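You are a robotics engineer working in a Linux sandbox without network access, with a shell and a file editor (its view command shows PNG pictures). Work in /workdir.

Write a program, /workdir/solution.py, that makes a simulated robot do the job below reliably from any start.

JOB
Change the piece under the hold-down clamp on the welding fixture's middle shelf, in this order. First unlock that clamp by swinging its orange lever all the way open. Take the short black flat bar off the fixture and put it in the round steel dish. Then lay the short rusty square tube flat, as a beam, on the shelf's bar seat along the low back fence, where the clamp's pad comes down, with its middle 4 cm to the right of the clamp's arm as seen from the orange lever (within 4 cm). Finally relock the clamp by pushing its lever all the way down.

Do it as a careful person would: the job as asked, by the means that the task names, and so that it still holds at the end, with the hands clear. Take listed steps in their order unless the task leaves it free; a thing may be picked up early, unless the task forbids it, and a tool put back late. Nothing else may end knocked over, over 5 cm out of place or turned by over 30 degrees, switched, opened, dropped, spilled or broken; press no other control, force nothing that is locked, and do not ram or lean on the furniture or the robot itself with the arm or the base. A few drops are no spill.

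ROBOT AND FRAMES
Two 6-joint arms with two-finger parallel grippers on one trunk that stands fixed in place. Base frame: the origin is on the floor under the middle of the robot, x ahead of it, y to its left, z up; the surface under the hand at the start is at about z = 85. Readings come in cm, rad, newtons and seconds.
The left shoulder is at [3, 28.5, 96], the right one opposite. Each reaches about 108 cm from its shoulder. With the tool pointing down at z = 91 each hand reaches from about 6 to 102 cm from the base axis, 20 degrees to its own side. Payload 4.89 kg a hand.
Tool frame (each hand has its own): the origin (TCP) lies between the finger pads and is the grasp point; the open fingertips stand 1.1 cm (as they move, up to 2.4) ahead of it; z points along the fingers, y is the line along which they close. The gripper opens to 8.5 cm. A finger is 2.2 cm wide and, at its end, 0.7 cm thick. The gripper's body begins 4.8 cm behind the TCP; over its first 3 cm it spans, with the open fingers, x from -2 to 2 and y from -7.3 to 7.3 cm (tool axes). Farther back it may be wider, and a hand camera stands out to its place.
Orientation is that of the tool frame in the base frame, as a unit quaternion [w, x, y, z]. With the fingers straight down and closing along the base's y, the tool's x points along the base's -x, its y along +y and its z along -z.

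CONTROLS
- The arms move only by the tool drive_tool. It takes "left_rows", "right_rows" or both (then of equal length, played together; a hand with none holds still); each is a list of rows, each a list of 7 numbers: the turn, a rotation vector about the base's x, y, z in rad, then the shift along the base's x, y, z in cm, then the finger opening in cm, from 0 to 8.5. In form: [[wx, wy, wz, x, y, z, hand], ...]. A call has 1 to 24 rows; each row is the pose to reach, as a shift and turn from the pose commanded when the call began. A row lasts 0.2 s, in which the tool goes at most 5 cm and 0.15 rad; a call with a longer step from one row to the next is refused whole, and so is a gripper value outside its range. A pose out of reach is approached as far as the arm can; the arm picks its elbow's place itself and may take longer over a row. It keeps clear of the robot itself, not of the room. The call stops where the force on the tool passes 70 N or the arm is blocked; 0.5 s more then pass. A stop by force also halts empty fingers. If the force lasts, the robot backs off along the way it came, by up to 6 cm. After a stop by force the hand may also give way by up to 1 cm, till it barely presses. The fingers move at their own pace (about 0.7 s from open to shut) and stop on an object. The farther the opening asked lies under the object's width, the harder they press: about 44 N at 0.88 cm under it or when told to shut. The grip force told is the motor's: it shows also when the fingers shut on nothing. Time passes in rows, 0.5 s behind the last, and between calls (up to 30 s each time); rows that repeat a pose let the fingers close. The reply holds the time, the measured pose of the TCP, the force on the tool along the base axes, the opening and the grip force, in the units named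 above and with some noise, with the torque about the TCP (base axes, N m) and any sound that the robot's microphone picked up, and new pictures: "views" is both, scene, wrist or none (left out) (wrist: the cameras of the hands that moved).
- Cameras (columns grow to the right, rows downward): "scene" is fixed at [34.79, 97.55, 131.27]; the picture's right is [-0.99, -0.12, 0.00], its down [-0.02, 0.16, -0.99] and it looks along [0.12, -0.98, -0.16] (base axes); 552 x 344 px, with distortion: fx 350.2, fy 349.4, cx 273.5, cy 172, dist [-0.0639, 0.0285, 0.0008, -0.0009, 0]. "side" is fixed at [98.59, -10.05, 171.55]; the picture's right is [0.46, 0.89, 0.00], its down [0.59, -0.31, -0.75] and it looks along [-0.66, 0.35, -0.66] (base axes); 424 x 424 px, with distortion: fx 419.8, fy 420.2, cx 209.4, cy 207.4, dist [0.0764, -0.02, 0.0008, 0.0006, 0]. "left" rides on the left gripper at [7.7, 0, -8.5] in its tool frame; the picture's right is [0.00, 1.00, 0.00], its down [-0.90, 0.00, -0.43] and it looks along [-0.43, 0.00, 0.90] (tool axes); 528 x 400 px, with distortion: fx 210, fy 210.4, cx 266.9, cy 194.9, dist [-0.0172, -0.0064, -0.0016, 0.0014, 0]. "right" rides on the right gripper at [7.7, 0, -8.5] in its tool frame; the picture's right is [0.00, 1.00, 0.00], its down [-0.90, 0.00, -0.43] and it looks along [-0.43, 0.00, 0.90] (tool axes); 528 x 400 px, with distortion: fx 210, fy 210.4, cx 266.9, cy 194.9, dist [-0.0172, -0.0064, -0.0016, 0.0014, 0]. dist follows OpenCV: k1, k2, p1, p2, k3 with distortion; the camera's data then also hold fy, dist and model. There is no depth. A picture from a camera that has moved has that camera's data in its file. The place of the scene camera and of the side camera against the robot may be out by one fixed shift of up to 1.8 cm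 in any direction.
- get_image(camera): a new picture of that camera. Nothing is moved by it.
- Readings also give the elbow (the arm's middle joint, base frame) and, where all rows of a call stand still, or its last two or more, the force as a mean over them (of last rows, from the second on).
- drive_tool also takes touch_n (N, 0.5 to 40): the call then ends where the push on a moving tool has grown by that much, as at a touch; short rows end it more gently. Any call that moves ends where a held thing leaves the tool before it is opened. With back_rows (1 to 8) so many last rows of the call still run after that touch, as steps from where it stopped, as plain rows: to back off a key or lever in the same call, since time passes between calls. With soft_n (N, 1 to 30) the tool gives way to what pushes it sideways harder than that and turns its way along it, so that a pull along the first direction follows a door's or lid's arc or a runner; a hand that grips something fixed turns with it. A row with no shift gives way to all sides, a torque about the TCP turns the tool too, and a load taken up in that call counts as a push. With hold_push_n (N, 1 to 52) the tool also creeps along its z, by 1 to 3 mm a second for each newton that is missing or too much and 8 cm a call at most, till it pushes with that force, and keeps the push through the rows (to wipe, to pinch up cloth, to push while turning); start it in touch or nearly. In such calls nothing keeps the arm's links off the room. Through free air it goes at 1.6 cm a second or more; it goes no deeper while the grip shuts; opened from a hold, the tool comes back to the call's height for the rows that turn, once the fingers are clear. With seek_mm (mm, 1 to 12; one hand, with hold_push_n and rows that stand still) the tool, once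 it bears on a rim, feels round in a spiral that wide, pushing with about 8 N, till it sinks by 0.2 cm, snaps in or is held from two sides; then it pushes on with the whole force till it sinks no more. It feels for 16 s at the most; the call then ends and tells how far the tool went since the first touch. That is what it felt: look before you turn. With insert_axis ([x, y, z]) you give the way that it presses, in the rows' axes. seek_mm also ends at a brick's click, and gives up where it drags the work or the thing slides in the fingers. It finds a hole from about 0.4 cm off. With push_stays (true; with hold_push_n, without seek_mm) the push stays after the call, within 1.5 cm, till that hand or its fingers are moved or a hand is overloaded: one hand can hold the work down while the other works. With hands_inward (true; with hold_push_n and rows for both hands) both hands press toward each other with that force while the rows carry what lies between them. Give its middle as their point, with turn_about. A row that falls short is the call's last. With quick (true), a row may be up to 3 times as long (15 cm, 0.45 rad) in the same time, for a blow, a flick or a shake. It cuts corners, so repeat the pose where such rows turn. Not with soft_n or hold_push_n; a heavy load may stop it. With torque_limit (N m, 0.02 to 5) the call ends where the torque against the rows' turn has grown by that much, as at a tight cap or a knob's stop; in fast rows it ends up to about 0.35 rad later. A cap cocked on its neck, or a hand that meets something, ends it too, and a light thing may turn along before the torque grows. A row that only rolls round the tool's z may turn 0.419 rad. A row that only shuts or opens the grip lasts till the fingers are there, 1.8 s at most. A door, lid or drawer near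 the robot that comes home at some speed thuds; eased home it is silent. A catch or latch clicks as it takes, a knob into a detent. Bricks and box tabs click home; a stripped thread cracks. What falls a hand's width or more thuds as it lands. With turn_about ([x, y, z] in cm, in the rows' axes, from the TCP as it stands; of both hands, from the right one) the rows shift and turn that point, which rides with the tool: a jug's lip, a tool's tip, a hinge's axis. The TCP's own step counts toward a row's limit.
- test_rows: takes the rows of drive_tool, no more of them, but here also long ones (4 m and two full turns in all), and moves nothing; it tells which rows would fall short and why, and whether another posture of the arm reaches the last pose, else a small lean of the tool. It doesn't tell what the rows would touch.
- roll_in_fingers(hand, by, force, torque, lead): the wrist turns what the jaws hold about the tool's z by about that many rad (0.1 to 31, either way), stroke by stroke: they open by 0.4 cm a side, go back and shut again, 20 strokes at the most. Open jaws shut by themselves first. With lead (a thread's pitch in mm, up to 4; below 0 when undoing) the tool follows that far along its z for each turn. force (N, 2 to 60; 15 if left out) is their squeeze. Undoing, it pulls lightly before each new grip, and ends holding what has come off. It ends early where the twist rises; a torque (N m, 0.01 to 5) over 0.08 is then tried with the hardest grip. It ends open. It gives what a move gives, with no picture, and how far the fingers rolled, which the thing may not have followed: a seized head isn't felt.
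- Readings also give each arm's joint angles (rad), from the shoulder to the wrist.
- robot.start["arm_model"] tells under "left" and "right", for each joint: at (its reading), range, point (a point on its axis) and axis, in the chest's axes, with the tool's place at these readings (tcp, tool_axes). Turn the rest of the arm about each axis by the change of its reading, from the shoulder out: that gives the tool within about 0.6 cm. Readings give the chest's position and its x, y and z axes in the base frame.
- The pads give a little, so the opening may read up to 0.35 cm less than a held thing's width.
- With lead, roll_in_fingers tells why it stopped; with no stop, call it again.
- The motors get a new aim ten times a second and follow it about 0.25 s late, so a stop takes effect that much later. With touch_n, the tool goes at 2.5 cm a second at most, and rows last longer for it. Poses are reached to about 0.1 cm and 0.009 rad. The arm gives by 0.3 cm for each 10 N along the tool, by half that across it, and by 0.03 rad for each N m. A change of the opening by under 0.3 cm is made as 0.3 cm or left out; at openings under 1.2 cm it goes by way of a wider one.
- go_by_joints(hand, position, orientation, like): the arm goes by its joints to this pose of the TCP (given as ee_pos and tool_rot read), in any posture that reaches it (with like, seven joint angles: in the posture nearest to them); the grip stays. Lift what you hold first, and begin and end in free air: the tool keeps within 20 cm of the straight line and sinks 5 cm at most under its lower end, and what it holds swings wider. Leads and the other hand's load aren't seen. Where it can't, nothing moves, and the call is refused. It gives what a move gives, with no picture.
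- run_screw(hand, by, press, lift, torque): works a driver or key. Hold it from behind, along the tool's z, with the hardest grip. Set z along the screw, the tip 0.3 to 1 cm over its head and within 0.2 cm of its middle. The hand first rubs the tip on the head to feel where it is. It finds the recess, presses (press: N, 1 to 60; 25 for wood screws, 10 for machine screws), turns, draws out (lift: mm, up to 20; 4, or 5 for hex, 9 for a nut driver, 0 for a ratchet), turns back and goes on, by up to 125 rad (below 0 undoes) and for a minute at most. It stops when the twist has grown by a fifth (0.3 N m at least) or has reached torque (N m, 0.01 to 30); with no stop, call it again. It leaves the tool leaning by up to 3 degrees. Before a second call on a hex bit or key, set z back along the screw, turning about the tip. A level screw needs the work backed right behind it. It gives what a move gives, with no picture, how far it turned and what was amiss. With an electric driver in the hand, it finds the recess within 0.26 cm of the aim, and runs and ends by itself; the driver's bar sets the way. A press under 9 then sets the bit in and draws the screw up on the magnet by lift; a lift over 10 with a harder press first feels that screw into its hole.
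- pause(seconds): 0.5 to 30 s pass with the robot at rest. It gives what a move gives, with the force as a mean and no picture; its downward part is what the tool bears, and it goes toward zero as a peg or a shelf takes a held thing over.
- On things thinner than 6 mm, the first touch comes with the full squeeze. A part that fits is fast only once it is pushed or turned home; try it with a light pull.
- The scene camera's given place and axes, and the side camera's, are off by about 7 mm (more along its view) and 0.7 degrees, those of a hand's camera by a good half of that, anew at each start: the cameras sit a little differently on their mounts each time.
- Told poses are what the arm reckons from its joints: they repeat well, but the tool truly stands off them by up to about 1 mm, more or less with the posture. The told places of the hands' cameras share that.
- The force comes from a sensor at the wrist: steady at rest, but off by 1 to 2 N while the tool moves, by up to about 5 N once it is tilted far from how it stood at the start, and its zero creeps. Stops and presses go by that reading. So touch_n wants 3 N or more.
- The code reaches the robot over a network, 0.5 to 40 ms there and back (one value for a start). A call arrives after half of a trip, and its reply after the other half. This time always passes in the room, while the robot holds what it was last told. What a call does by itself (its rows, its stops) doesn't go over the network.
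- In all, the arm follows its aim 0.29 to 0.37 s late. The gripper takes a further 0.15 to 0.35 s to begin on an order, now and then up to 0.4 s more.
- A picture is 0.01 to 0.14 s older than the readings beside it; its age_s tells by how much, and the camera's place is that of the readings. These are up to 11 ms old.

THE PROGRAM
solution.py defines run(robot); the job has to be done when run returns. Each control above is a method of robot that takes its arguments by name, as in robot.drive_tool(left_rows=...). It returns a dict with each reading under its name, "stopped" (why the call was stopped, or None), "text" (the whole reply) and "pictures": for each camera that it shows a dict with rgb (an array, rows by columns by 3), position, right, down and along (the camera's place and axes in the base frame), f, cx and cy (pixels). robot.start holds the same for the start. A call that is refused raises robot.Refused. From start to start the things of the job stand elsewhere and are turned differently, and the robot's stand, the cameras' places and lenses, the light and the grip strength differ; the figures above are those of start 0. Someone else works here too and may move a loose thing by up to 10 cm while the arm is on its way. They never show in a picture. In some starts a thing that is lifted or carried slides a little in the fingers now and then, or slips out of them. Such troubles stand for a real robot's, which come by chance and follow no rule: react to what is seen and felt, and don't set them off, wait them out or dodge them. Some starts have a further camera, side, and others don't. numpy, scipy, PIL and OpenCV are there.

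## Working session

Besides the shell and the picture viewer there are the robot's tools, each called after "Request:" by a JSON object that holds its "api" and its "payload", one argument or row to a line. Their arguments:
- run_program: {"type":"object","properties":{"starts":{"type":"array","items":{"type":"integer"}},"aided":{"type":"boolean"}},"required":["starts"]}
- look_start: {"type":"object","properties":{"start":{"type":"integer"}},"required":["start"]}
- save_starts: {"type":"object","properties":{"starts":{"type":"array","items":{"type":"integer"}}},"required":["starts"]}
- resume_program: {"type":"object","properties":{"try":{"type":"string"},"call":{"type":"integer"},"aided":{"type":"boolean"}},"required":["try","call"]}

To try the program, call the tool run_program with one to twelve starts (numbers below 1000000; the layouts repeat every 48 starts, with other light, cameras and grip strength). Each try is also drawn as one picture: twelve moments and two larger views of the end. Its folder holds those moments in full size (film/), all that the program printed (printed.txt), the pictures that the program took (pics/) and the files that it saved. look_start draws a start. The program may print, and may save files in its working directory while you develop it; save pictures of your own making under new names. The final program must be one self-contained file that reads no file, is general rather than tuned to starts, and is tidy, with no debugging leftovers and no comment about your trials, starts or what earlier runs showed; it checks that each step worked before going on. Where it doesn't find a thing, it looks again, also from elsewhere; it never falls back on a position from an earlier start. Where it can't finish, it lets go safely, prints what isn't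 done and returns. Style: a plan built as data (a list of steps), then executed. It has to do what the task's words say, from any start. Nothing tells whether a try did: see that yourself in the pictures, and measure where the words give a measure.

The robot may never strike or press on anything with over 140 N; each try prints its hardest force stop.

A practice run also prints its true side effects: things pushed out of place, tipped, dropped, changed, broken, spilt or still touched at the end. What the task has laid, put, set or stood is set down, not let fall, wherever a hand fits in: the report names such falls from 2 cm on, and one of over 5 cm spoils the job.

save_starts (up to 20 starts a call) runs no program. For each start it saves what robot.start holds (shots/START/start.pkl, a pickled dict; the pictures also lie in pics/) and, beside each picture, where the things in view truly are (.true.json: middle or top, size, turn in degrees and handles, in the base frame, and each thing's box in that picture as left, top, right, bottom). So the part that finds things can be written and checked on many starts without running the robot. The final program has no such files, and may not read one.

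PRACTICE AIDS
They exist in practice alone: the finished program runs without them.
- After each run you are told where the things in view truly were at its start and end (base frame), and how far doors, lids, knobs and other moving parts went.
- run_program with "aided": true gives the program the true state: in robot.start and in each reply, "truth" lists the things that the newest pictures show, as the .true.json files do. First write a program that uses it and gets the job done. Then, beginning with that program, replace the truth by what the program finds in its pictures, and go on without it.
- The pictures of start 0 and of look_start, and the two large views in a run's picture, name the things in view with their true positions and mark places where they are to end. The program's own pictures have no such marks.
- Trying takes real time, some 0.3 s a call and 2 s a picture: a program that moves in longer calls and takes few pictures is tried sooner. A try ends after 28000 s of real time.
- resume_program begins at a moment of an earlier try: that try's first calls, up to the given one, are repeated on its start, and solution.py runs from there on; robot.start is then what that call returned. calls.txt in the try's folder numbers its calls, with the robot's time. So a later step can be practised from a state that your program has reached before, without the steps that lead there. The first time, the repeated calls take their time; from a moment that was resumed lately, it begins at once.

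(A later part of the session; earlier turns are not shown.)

Request:
{"api": "run_program", "payload": {
  "starts": [0,3],
  "aided": true
}}

```text
start 0: the program ran to its end; ended at 198 s after 88 calls; force stops 0; side effects: none; picture: runs/010_start0/film.png
truly, at the start (base frame, cm): middle clamp lever middle [47.8, 18.8, 116.8], turned to -0.0 degrees (shut 0.0, open 58.0); flat bar middle [64.0, 15.0, 112.9], turned -90.0 degrees; steel parts dish middle [38.0, -7.2, 87.1], turned -80.0 degrees; rusty tube end middle [36.3, 14.8, 86.3], turned -91.0 degrees; crossbar seat top [65.4, 20.1, 112.3], turned -90.0 degrees; right clamp bar middle [61.3, -11.0, 138.7], turned to 0.0 degrees (shut -1.0, open 82.0); right push clamp lever middle [64.7, -18.6, 133.5], turned to 0.0 degrees (shut 0.0, open 98.0); middle clamp bar middle [61.4, 18.8, 118.2], turned to -0.0 degrees (shut -1.0, open 82.0); left clamp bar middle [61.3, 51.2, 138.1], turned to 0.0 degrees (shut -1.0, open 82.0); foot plate middle [65.9, -7.6, 104.8], turned -90.0 degrees; left push clamp lever middle [62.1, 53.6, 133.6], turned to 98.0 degrees (shut 0.0, open 98.0)
truly, at the end (base frame, cm): middle clamp lever middle [47.8, 18.8, 116.8], turned to -0.0 degrees (shut 0.0, open 58.0); flat bar middle [38.0, -7.2, 87.2], turned -90.0 degrees; steel parts dish middle [38.0, -7.2, 87.1], turned -79.0 degrees; rusty tube end middle [65.3, 14.9, 113.6], turned -90.0 degrees; crossbar seat top [65.4, 20.1, 112.3], turned -90.0 degrees; left clamp bar middle [61.3, 51.2, 138.1], turned to -0.0 degrees (shut -1.0, open 82.0); left push clamp lever middle [62.1, 53.6, 133.6], turned to 98.0 degrees (shut 0.0, open 98.0); left push clamp plunger middle [66.1, 52.0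, 133.6], slid to 1.21 (shut -0.1, open 1.4); left clamp lever middle [62.9, 64.7, 138.1], turned to 0.0 degrees (shut 0.0, open 58.0); foot plate middle [32.4, -45.0, 91.3], turned -90.0 degrees; foot plate middle [33.3, -45.2, 90.7], turned -90.0 degrees; foot plate middle [33.0, -45.2, 90.1], turned -90.0 degrees
truly, parts that move: middle clamp lever turns from 0 (shut) to 58 (open) degrees: -0 at the start, -0 to 57.9 on the way, -0 at the end; right clamp bar turns from -1 (shut) to 82 (open) degrees: 0 at the start, 0 to 0 on the way, -0 at the end; right push clamp lever turns from 0 (shut) to 98 (open) degrees: 0 at the start, 0 to 0 on the way, 0 at the end; middle clamp bar turns from -1 (shut) to 82 (open) degrees: -0 at the start, -0 to 79.6 on the way, 0 at the end; left clamp bar turns from -1 (shut) to 82 (open) degrees: 0 at the start, 0 to 0 on the way, -0 at the end; left push clamp lever turns from 0 (shut) to 98 (open) degrees: 98 at the start, 98 to 98 on the way, 98 at the end; left push clamp plunger slides from -1 (shut) to 14 (open) mm: 12.1 at the start, 12.1 to 12.1 on the way, 12.1 at the end; torch trigger slides from 0 (shut) to 5 (open) mm: -0 at the start, -0 to -0 on the way, -0 at the end
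3] w 2.57 z [ 0.17  0.   -0.99] clk 134.4
    look [62]
    held [-2.97  0.06  1.31] nominal [-3.   -0.    1.34] yaw -90.0 tilt 10 [114.3, 117.3]
    feel False [64] left at [ 9.79 -7.93 -2.21] err [0.01 0.04 0.03] F [-0.03  0.47 -1.51] w 2.57
    feel False [65] left at [ 9.89 -6.98 -3.78] err [ 0.01 -0.01 -0.04] F [ 0.01  0.5  -1.33] w 2.57
      [66] stop: stopped in row 7 (left hand): touch [] F [0.7, 0.6, 0.9]
    feel True [66] left at [ 9.9  -6.98 -4.15] err [0. 0. 0.] F [0.7 0.6 0.9] w 2.57
      [68] stop: stopped in row 11 (left hand): touch [] F [-0.8, 0.5, -1.3]
    feel True [68] left at [10.54 -6.96 -4.02] err [0. 0. 0.] F [-0.8  0.5 -1.3] w 2.57
    fingers 3.5 [71] left at [10.45 -6.96 -4.1 ] err [0. 0. 0.] F [0.16 0.36 0.01] w 3.49 ff 0.0
    feel False [72] left at [10.42 -6.96 -2.67] err [-0.03  0.   -0.05] F [-0.07  0.27  0.25] w 3.49
    feel False [73] left at [ 9.99 -7.41  1.88] err [0.04 0.05 0.  ] F [ 0.35  0.43 -0.21] w 3.49
    travel [74] left at [ 5.12 -5.1  14.45] err [-0.03 -0.02  0.04] F [ 0.8  0.3 -0.3] w 8.52 z [ 0.26 -0.   -0.97] clk 158.8
    look [75]
    true square tube (array([10.4, -3.9, -5.5]), -90.0, 0)
Done: lay the tube on the bar seat.
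    travel [76] left at [-8.12 -0.01 14.7 ] err [-0.01 -0.01 -0.07] F [0.7 0.  0.2] w 4.0 z [ 0.03 -0.   -1.  ] clk 163.3
    feel False [77] left at [-7.87 -0.02  7.74] err [-0.01 -0.02 -0.03] F [0.14 0.57 0.35] w 4.0
    fingers 0.0 [79] left at [-7.87 -0.02  7.74] err [-0.01 -0.02 -0.03] F [-0.05  0.51  0.57] w 1.16 ff 44.4
    feel False [80] left at [-10.89  -0.01  -1.7 ] err [ 0.02 -0.01  0.09] F [3.41 0.97 0.19] w 1.16
      [81] stop: stopped in row 18 (left hand): touch [] F [3.2, 1.3, -2.9]
    feel True [81] left at [-10.74  -0.01  -2.68] err [0. 0. 0.] F [ 3.2  1.3 -2.9] w 1.16
    fingers 4.0 [83] left at [-10.74  -0.01  -2.67] err [0. 0. 0.] F [ 2.77  1.45 -2.84] w 4.0 ff 0.2
    feel False [84] left at [-17.04  -0.02   0.4 ] err [-0.04 -0.03 -0.05] F [ 3.04  1.58 -3.  ] w 4.0
    travel [85] left at [-12.97  -4.82  14.85] err [-0.   -0.02  0.05] F [ 0.7  1.6 -0.4] w 8.52 z [ 0.47  0.34 -0.81] clk 191.1
    look [86]
    lever -0.0
Done: relock the middle clamp.
    travel [87] left at [-30.9   27.27  14.85] err [ 0.    0.07 -0.05] F [ 0.2  0.7 -0.2] w 8.52 z [ 0.01 -0.   -1.  ] clk 196.5
    travel [88] right at [-30.93 -64.8   14.87] err [-0.03  0.   -0.03] F [ 0.4  0.8 -0.3] w 8.52 z [ 0.  0. -1.] clk 197.6
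Done: take the hands away.
clock 197.6 calls 88 cpu 6.3

start 3: the program ran to its end; ended at 717 s after 327 calls; force stops 0; side effects: none; picture: runs/010_start3/film.png
truly, at the start (base frame, cm): middle clamp lever middle [77.8, 13.8, 116.8], turned to -0.0 degrees (shut 0.0, open 58.0); flat bar middle [94.0, 10.0, 112.9], turned -90.0 degrees; steel parts dish middle [65.4, -9.2, 87.1], turned 141.0 degrees; rusty tube end middle [70.4, 14.7, 86.3], turned 80.0 degrees; crossbar seat top [95.4, 15.1, 112.3], turned -90.0 degrees
truly, at the end (base frame, cm): middle clamp lever middle [79.1, 13.8, 123.9], turned to 57.6 degrees (shut 0.0, open 58.0); flat bar middle [65.9, 38.5, 86.6], turned 0.0 degrees; steel parts dish middle [65.4, -9.2, 87.1], turned 141.0 degrees; rusty tube end middle [70.4, 14.7, 86.3], turned 80.0 degrees; crossbar seat top [95.4, 15.1, 112.3], turned -90.0 degrees
truly, parts that move: middle clamp lever turns from 0 (shut) to 58 (open) degrees: -0 at the start, -0 to 58 on the way, 57.6 at the end; middle clamp bar turns from -1 (shut) to 82 (open) degrees: -0 at the start, -0 to 79.8 on the way, 78.8 at the end; right clamp bar turns from -1 (shut) to 82 (open) degrees: 0 at the start, 0 to 0 on the way, -0 at the end; right push clamp plunger slides from -1 (shut) to 14 (open) mm: 0 at the start, 0 to 0 on the way, -0 at the end; right push clamp lever turns from 0 (shut) to 98 (open) degrees: 0 at the start, 0 to 0 on the way, 0 at the end; right clamp lever turns from 0 (shut) to 58 (open) degrees: -0 at the start, -0 to -0 on the way, 0 at the end; left clamp bar turns from -1 (shut) to 82 (open) degrees: 0 at the start, 0 to 0 on the way, -0 at the end; left push clamp lever turns from 0 (shut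) to 98 (open) degrees: 98 at the start, 98 to 98 on the way, 98 at the end
 flat bar (array([-19. ,  23.1, -32.5]), 0.0, 90)
   PLAN flat bar left grip [ 0.   -1.73  0.  ] z [ 0.  1. -0.] spot [-19.    24.   -32.41]
    LIFT flat bar [-19.   23.1 -32.5] left grip [ 0.   -1.73  0.  ] z [ 0.  1. -0.] spot [-19.    24.   -32.41]
    travel [304] left at [-19.04  23.09 -21.76] err [-0.04 -0.01  0.01] F [-0.2  0.4  0.9] w 3.36 z [ 0.   -0.01 -1.  ] clk 667.6
    look [305]
    true flat bar (array([-19. ,  23.1, -32.5]), 0.0, 90)
    feel False [307] left at [-19.04  23.09 -28.06] err [-0.04 -0.01  0.01] F [-0.85 -0.04  1.4 ] w 3.36
    feel False [308] left at [-19.06  23.11 -30.79] err [-0.06  0.01 -0.02] F [-0.12  0.51  1.51] w 3.36
    fingers 0.0 [310] left at [-19.06  23.11 -30.78] err [-0.06  0.01 -0.01] F [-0.31  0.34  2.17] w 1.2 ff 28.6
    feel False [311] left at [-19.01  23.11 -28.12] err [-0.01  0.01 -0.05] F [-0.5   0.29 -3.31] w 1.2
    feel False [312] left at [-19.03  23.12 -21.83] err [-0.03  0.02 -0.06] F [ 0.51 -0.06 -3.11] w 1.2
    travel [313] left at [-19.04  23.04 -21.91] err [-0.04 -0.1   0.01] F [-1.2 -1.4 -0.8] w 1.2 z [-0.    0.5  -0.86] clk 686.1
    look [314]
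    held [-0.05 -0.01  1.72] nominal [0.   0.   1.73] yaw 0.0 tilt 60 [94.0, 97.4]
    feel False [316] left at [-19.01  23.06 -28.16] err [ 0.04 -0.08  0.06] F [-0.97 -1.25 -0.24] w 1.2
    feel False [317] left at [-19.04  23.11 -30.33] err [ 0.01 -0.03  0.09] F [-1.28 -1.14 -0.43] w 1.2
      [318] stop: stopped in row 8 (left hand): touch [] F [-1.1, -1.6, 1.0]
    feel True [318] left at [-19.07  23.06 -30.92] err [0. 0. 0.] F [-1.1 -1.6  1. ] w 1.2
    fingers 2.2 [320] left at [-19.06  23.05 -30.92] err [0. 0. 0.] F [-1.28 -2.14  3.37] w 2.16 ff 0.7
    feel False [321] left at [-19.07  23.07 -28.28] err [ 0.    0.01 -0.06] F [-0.9  -1.73  3.02] w 2.16
    feel False [322] left at [-19.11  23.05 -21.97] err [-0.04 -0.01 -0.05] F [-0.93 -1.47  2.21] w 2.16
    travel [323] left at [-18.32  23.95 -14.79] err [0.03 0.03 0.04] F [-1.6 -0.2  0.3] w 8.52 z [ 0.    0.01 -1.  ] clk 709.0
    look [324]
    true flat bar (array([-19. ,  24.7, -32.5]), 0.0, 90)
    travel [326] left at [-60.89  32.18  14.92] err [ 0.01 -0.02  0.02] F [ 1.4 -0.2  0.2] w 8.52 z [ 0.  0. -1.] clk 715.4
    travel [327] right at [-60.98 -59.81  14.95] err [-0.08 -0.01  0.05] F [-0.1 -0.4 -0.1] w 3.44 z [ 0. -0. -1.] clk 716.5
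Not done: put the flat bar in the dish; lay the tube on the bar seat; relock the middle clamp; take the hands away.
clock 716.5 calls 327 cpu 27.2
```

```bash
cd /workdir; sed -n 19,85p runs/010_start3/printed.txt | cut -c1-200
```

```text
    feel False [18] left at [-10.81   0.05  -2.66] err [-0.02  0.05 -0.02] F [3.64 1.24 1.91] w 4.04
    fingers 0.0 [20] left at [-10.81  -0.02  -2.63] err [-0.02 -0.02  0.01] F [ 3.9  -1.48  1.83] w 1.16 ff 29.2
    feel False [21] left at [-8.58 -0.03  7.14] err [-0.1  -0.03 -0.04] F [-1.86 -0.57 -2.66] w 1.16
      [22] stop: stopped in row 17 (left hand): touch [] F [0.8, -0.5, -1.6]
    feel True [22] left at [-7.88 -0.01  7.84] err [0. 0. 0.] F [ 0.8 -0.5 -1.6] w 1.16
    fingers 4.0 [24] left at [-7.9   0.01  7.83] err [0. 0. 0.] F [ 0.62  0.82 -0.21] w 4.0 ff 0.0
    feel False [25] left at [-9.96 -0.03 14.47] err [-0.04 -0.02 -0.06] F [1.19 0.71 0.32] w 4.0
    travel [26] left at [-12.91  -4.78  14.88] err [0.06 0.02 0.08] F [0.5 0.8 0.9] w 8.52 z [ 0.47  0.34 -0.82] clk 56.5
    look [27]
    lever 57.8
Done: unlock the middle clamp.
    SLIDE flat bar [ 9.1 -3.8 -6.2] right grip [ 7.   -0.86 -0.  ] z [-0.45  0.89  0.  ] spot [ 9.1 -6.7 -6.2]
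    travel [30] left at [-60.91  32.18  14.89] err [-0.01 -0.02 -0.01] F [0.6 0.2 0.1] w 8.52 z [ 0. -0. -1.] clk 66.1
    travel [34] right at [  2.73 -13.82  -6.22] err [-0.01 -0.02 -0.02] F [-6.2  6.8 -0.9] w 3.44 z [0.89 0.45 0.01] clk 79.5
    feel False [35] right at [  8.15 -10.86  -6.18] err [-0.09 -0.06  0.02] F [-6.39  6.74 -0.79] w 3.44
    fingers 0.0 [37] right at [  8.24 -10.81  -6.21] err [ 0.   -0.01 -0.01] F [-6.03  6.77 -0.74] w 1.2 ff 28.6
    feel False [38] right at [  8.18 -13.68  -6.23] err [-0.06  0.02 -0.03] F [-6.21  8.69 -1.07] w 1.2
    fingers 3.4 [40] right at [  8.18 -13.68  -6.23] err [0. 0. 0.] F [-6.01  7.8  -1.2 ] w 3.44 ff 0.0
    feel False [41] right at [  2.81 -16.72  -6.12] err [ 0.07 -0.02  0.08] F [-6.04  7.2  -0.55] w 3.44
    travel [44] right at [-60.95 -59.83  14.84] err [-0.05 -0.03 -0.06] F [0.4 0.2 0.6] w 3.44 z [ 0.    0.01 -1.  ] clk 107.1
    travel [48] left at [ 1.68 -6.19  6.48] err [-0.02  0.03 -0.02] F [1.3 0.6 0.6] w 8.52 z [ 0.5   0.   -0.87] clk 118.8
    look [49]
    true flat bar (array([ 9.1, -6.6, -6.2]), -90.0, 0)
   PLAN flat bar left grip [ 4.5  -1.97 -0.  ] z [-0.39  0.92  0.  ] spot [-19.    24.   -32.41]
    LIFT flat bar [ 9.1 -6.6 -6.2] left grip [ 4.5  -1.97 -0.  ] z [-0.39  0.92  0.  ] spot [-19.    24.   -32.41]
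    travel [52] left at [  1.64 -14.08  -6.2 ] err [0.01 0.02 0.  ] F [3.8 0.6 3. ] w 3.4 z [0.92 0.39 0.  ] clk 125.7
    feel False [53] left at [  7.15 -11.13  -6.21] err [ 0.02 -0.03 -0.01] F [2.81 0.37 3.06] w 3.4
    fingers 0.0 [55] left at [  7.15 -11.14  -6.16] err [ 0.02 -0.04  0.04] F [3.93 0.41 5.18] w 1.2 ff 28.4
    feel False [56] left at [  6.51 -12.11  -4.26] err [ 0.08 -0.01 -0.06] F [ 2.98  0.81 -0.45] w 1.2
    feel False [57] left at [  0.68 -15.59  -3.69] err [0.05 0.01 0.01] F [ 3.28  0.79 -1.1 ] w 1.2
    travel [60] left at [-16.48  20.12 -21.7 ] err [ 0.03 -0.    0.01] F [-0.7 -2.3 -1. ] w 1.2 z [ 0.05  0.6  -0.8 ] clk 148.9
    look [61]
    held [-3.42 -0.    3.55] nominal [-3.37  0.    3.57] yaw -45.0 tilt 60 [94.0, 97.5]
    feel False [63] left at [-16.52  20.14 -28.07] err [-0.04  0.03 -0.03] F [-1.82 -1.36 -1.  ] w 1.2
    feel False [64] left at [-16.5   20.09 -30.28] err [-0.02 -0.02 -0.04] F [-0.99 -1.11 -0.87] w 1.2
      [65] stop: stopped in row 8 (left hand): touch [] F [-0.8, -2.2, 1.1]
    feel True [65] left at [-16.46  20.08 -30.77] err [0. 0. 0.] F [-0.8 -2.2  1.1] w 1.2
    fingers 2.2 [67] left at [-16.47  20.08 -30.78] err [0. 0. 0.] F [-1.51 -1.9   2.44] w 2.16 ff 0.1
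    feel False [68] left at [-16.49  20.1  -28.08] err [-0.03  0.02 -0.01] F [-0.91 -1.53  3.15] w 2.16
    feel False [69] left at [-16.51  20.09 -21.81] err [-0.05  0.01 -0.04] F [-1.   -1.64  3.02] w 2.16
    travel [71] left at [-18.28  23.95 -14.88] err [ 0.03 -0.02 -0.02] F [ 0.5  0.3 -0.7] w 8.52 z [ 0.01  0.   -1.  ] clk 177.2
    look [72]
    true flat bar (array([-18.4,  24.5, -32.5]), -45.0, 90)
   PLAN flat bar left grip [ 0.   -1.73  0.  ] z [ 0.  1. -0.] spot [-19.    24.   -32.41]
    LIFT flat bar [-18.4  24.5 -32.5] left grip [ 0.   -1.73  0.  ] z [ 0.  1. -0.] spot [-19.    24.   -32.41]
    travel [73] left at [-18.41  24.53 -21.74] err [-0.01  0.03  0.03] F [ 0.5 -0.1  0.8] w 3.4 z [-0.  0. -1.] clk 181.4
    look [74]
    true flat bar (array([-18.4,  24.5, -32.5]), -45.0, 90)
    feel False [76] left at [-18.37  24.57 -28.01] err [0.03 0.07 0.06] F [ 0.24 -0.01  0.54] w 3.4
    feel False [77] left at [-18.35  24.56 -30.7 ] err [0.05 0.06 0.07] F [ 0.38 -0.19  0.77] w 3.4
    fingers 0.0 [79] left at [-18.36  24.56 -30.69] err [0.04 0.06 0.08] F [ 0.14 -0.26  1.46] w 1.2 ff 28.9
    feel False [80] left at [-18.41  24.56 -28.07] err [-0.01  0.06  0.  ] F [ 0.34  0.32 -2.9 ] w 1.2
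    feel False [81] left at [-18.39  24.53 -21.75] err [0.01 0.03 0.02] F [ 0.38 -0.08 -3.14] w 1.2
    travel [82] left at [-18.99  24.84 -21.87] err [ 0.01 -0.02  0.05] F [ 1.9  1.  -4.7] w 1.2 z [-0.   -0.5  -0.86] clk 201.1
    look [83]
    held [0.01 0.01 1.88] nominal [0.   0.   1.73] yaw 0.0 tilt 120 [94.0, 97.3]
    feel False [85] left at [-18.97  24.96 -28.11] err [ 0.02  0.02 -0.03] F [ 1.82  1.9  -4.73] w 1.2
    feel False [86] left at [-18.96  24.93 -30.22] err [ 0.03 -0.01  0.06] F [ 1.8   1.45 -4.91] w 1.2
      [87] stop: stopped in row 8 (left hand): touch [] F [1.7, 0.6, -3.6]
    feel True [87] left at [-18.98  24.98 -30.85] err [0. 0. 0.] F [ 1.7  0.6 -3.6] w 1.2
    fingers 2.2 [89] left at [-18.98  24.99 -30.85] err [0. 0. 0.] F [ 1.91  1.42 -1.13] w 2.16 ff 0.0
    feel False [90] left at [-18.99  24.87 -28.16] err [-0.01 -0.11 -0.01] F [ 1.87  1.27 -1.66] w 2.16
    feel False [91] left at [-19.01  24.89 -21.86] err [-0.03 -0.09 -0.01] F [ 1.76  1.3  -1.65] w 2.16
    travel [92] left at [-18.3   24.04 -14.87] err [0.01 0.01 0.02] F [-0.3 -0.1  0.2] w 8.52 z [ 0. -0. -1.] clk 224.2
    look [93]
    true flat bar (array([-18.9,  23.2, -32.5]), 0.0, 90)
   PLAN flat bar left grip [ 0.   -1.73  0.  ] z [ 0.  1. -0.] spot [-19.    24.   -32.41]
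```

View /workdir/runs/010_start0/film.png

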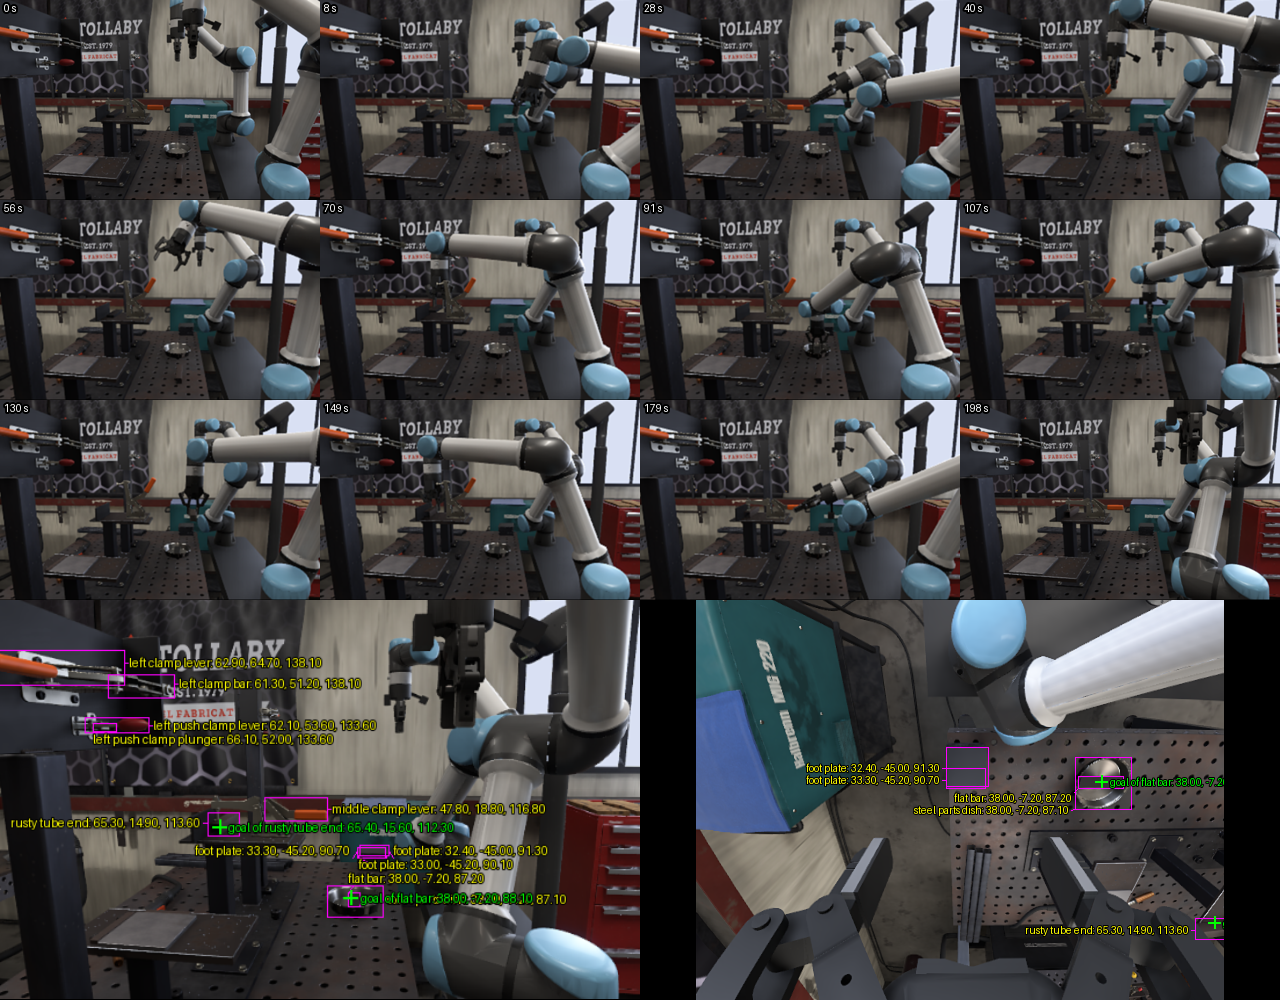

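```bash
cd /workdir; ls; ls dev dev/parts runs; wc -l dev/parts/*; cat dev/build.py; cat dev/parts/a_head.py
```

```text
dev
pics
runs
shots
solution.py
start0
dev:
base.py
boxes.py
build.py
cam.py
kin.py
lv.py
m1.png
m2.png
m3.png
mont.py
parts
s0_left.png
s0_right.png
s0_scene.png
s0_side.png
summ.py
t_kin.py
t_plan.py

dev/parts:
a_head.py
b_arm.py
c_view.py
d_moves.py
e_eyes.py
f_job.py
z_log.py
z_oracle.py
z_x.py

runs:
004_start0
005_start0
006_start3
007_start3
008_start0
008_start3
009_start0
010_start0
010_start3
  116 dev/parts/a_head.py
  329 dev/parts/b_arm.py
   22 dev/parts/c_view.py
  172 dev/parts/d_moves.py
  119 dev/parts/e_eyes.py
  280 dev/parts/f_job.py
   55 dev/parts/z_log.py
   34 dev/parts/z_oracle.py
   11 dev/parts/z_x.py
 1138 total
import sys
mode=sys.argv[1]
P=['a_head','b_arm','c_view']+(['c_vision'] if mode!='oracle' else [])+['d_moves','e_eyes','f_job']
if mode!='final': P+=['z_log']
if mode=='oracle': P+=['z_oracle']
if mode=='check': P+=['z_check']
P+=sys.argv[2:]
s=''.join(open(f'/workdir/dev/parts/{p}.py').read() for p in P)
compile(s,'solution.py','exec'); open('/workdir/solution.py','w').write(s); print(len(s.splitlines()),'lines')
"""Change the piece under the hold-down clamp on the welding fixture's middle shelf.

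The job is the list PLAN at the end of this file.  Lengths are in cm and angles in degrees,
joint angles excepted; a pose is a 4 x 4 matrix in the base frame.  The clamp's frame has its
origin on the lever's pivot, x along the clamp's arm, y to the left and z up.  A piece's frame
has its origin in the piece's middle and x along its length.
"""
import itertools
from collections import namedtuple

import cv2
import numpy as np
from scipy import ndimage
from scipy.optimize import least_squares
from scipy.sparse.csgraph import shortest_path
from scipy.spatial.distance import cdist
from scipy.spatial.transform import Rotation

# ------------------------------------------------------------------ the shapes of things

Piece = namedtuple("Piece", "name size pose")
BAR = Piece("flat bar", np.array([12.0, 3.2, 1.2]), None)
TUBE = Piece("square tube", np.array([12.0, 2.5, 2.5]), None)

TABLE_Z = 85.0
HOLE_PITCH, HOLE_RADIUS = 5.0, 0.8
DISH_RIM, DISH_HEIGHT, DISH_FLOOR, DISH_FLOOR_Z = 7.4, 4.2, 6.4, 0.2
DISH_SEAT_Z = 2.0       # the bar is longer than the floor is wide and bears on the wall this high up

# In the clamp's frame.
TABLE_TOP, TABLE_FRONT = -34.1, -30.0
SHELF_TOP, SHELF_FRONT, SHELF_BACK, SHELF_RIGHT, SHELF_LEFT = -6.8, -5.5, 15.0, -8.4, 6.2
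FENCE_FACE, FENCE_RIGHT, FENCE_LEFT, FENCE_TOP = 11.85, -4.8, 7.4, -1.8
HANDLE_MIDDLE, HANDLE_SIZE = np.array([-9.1, 0.0, -2.7]), np.array([6.5, 1.2, 2.0])
LEVER_SHUT, LEVER_OPEN = 0.0, 58.0
TUBE_OFFSET = -4.0

# Boxes as (x from, x to, y from, y to, z from, z to).
FIXTURE_BOXES = [
    (-200, 200, -200, 200, -60, TABLE_TOP),
    (-0.3, 20, -44, 48.5, TABLE_TOP, -31.0),                                # base plate and bolts
    (SHELF_FRONT, SHELF_BACK, SHELF_RIGHT - 0.25, SHELF_LEFT, -7.8, SHELF_TOP),
    (FENCE_FACE, 12.5, FENCE_RIGHT - 0.7, FENCE_LEFT, SHELF_TOP, FENCE_TOP),
    (-4.7, 3.3, -1.6, 1.6, SHELF_TOP, 1.0),                                 # the clamp's body
    (7, 12.5, -0.5, 5, TABLE_TOP, -7.8),                                    # the shelf's leg
    (-3.6, 23, -33, -20, -16, -14), (-3.9, 23, 20.5, 33.5, -16, -14),       # side shelves
    (8.5, 14, -29, -23.5, TABLE_TOP, -16), (8.5, 14, 25, 30.5, TABLE_TOP, -16),
    (9.5, 15, -40.5, -35, TABLE_TOP, 12), (9.5, 15, 40, 45.5, TABLE_TOP, 12),   # tall posts
    (7.5, 15, -50, -24, 11, 27), (7.5, 15, 26.5, 52, 11, 27),               # their heads
    (3.5, 8, -50, -24.5, 17, 22), (3, 8, 27, 52, 12.5, 22),                 # and clamps
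    (-29, -15, -71, -57.5, TABLE_TOP, -27), (0, 45, -68, -53, TABLE_TOP, -28),  # spare stock
]
SHUT_CLAMP_BOXES = [(-12.4, -4, -0.7, 0.7, -3.8, -1.0), (1, 11.8, -1.2, 1.2, -4.5, 1.5)]
OPEN_CLAMP_BOXES = [(-10, -5.5, -0.7, 0.7, 4.5, 10), (-7.5, 0, -1.5, 1.5, -1, 5.5),
                    (-0.5, 4.5, -1.2, 1.2, -2, 9), (0, 7.5, -1.0, 1.0, 5, 9)]
MAST_BOXES = [(-12, 3, -5, 5, 60, 150), (-12, 10, -10, 10, 138, 162)]       # in the base frame


class Trouble(Exception):
    """Something did not go as meant; the step it happened in may be tried again."""


# ------------------------------------------------------------------ poses

def shift(x=0.0, y=0.0, z=0.0):
    pose = np.eye(4)
    pose[:3, 3] = x, y, z
    return pose


def turn(axis, degrees):
    pose = np.eye(4)
    pose[:3, :3] = Rotation.from_euler(axis, degrees, degrees=True).as_matrix()
    return pose


def apply(pose, points):
    """Points (n x 3) carried by one pose or by a stack of poses."""
    return np.asarray(points, float) @ np.swapaxes(pose[..., :3, :3], -1, -2) + pose[..., None, :3, 3]


def relative(frame, pose):
    return np.linalg.inv(frame) @ pose


def heading(pose):
    return np.degrees(np.arctan2(pose[1, 0], pose[0, 0]))


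def gap(first, second):
    """Distance and angle between two poses, or between two stacks of them."""
    cosine = (np.sum(first[..., :3, :3] * second[..., :3, :3], axis=(-1, -2)) - 1) / 2
    return (np.linalg.norm(first[..., :3, 3] - second[..., :3, 3], axis=-1),
            np.degrees(np.arccos(np.clip(cosine, -1, 1))))


def between(first, second, shares):
    """Poses on the straight way from one pose to another."""
    shares = np.asarray(shares, float)[:, None]
    spin = Rotation.from_matrix(second[:3, :3] @ first[:3, :3].T).as_rotvec()
    poses = np.tile(np.eye(4), (len(shares), 1, 1))
    poses[:, :3, :3] = Rotation.from_rotvec(shares * spin).as_matrix() @ first[:3, :3]
    poses[:, :3, 3] = first[:3, 3] + shares * (second[:3, 3] - first[:3, 3])
    return poses


def corners(piece):
    return apply(piece.pose, list(itertools.product(*zip(-piece.size / 2, piece.size / 2))))


def resting(piece, pose, floor):
    """The pose, raised or lowered until the piece's lowest corner is at the height floor."""
    return shift(z=floor - corners(piece._replace(pose=pose))[:, 2].min()) @ pose


DOWN = turn("y", 180)       # fingers down, the camera looking ahead along x
```

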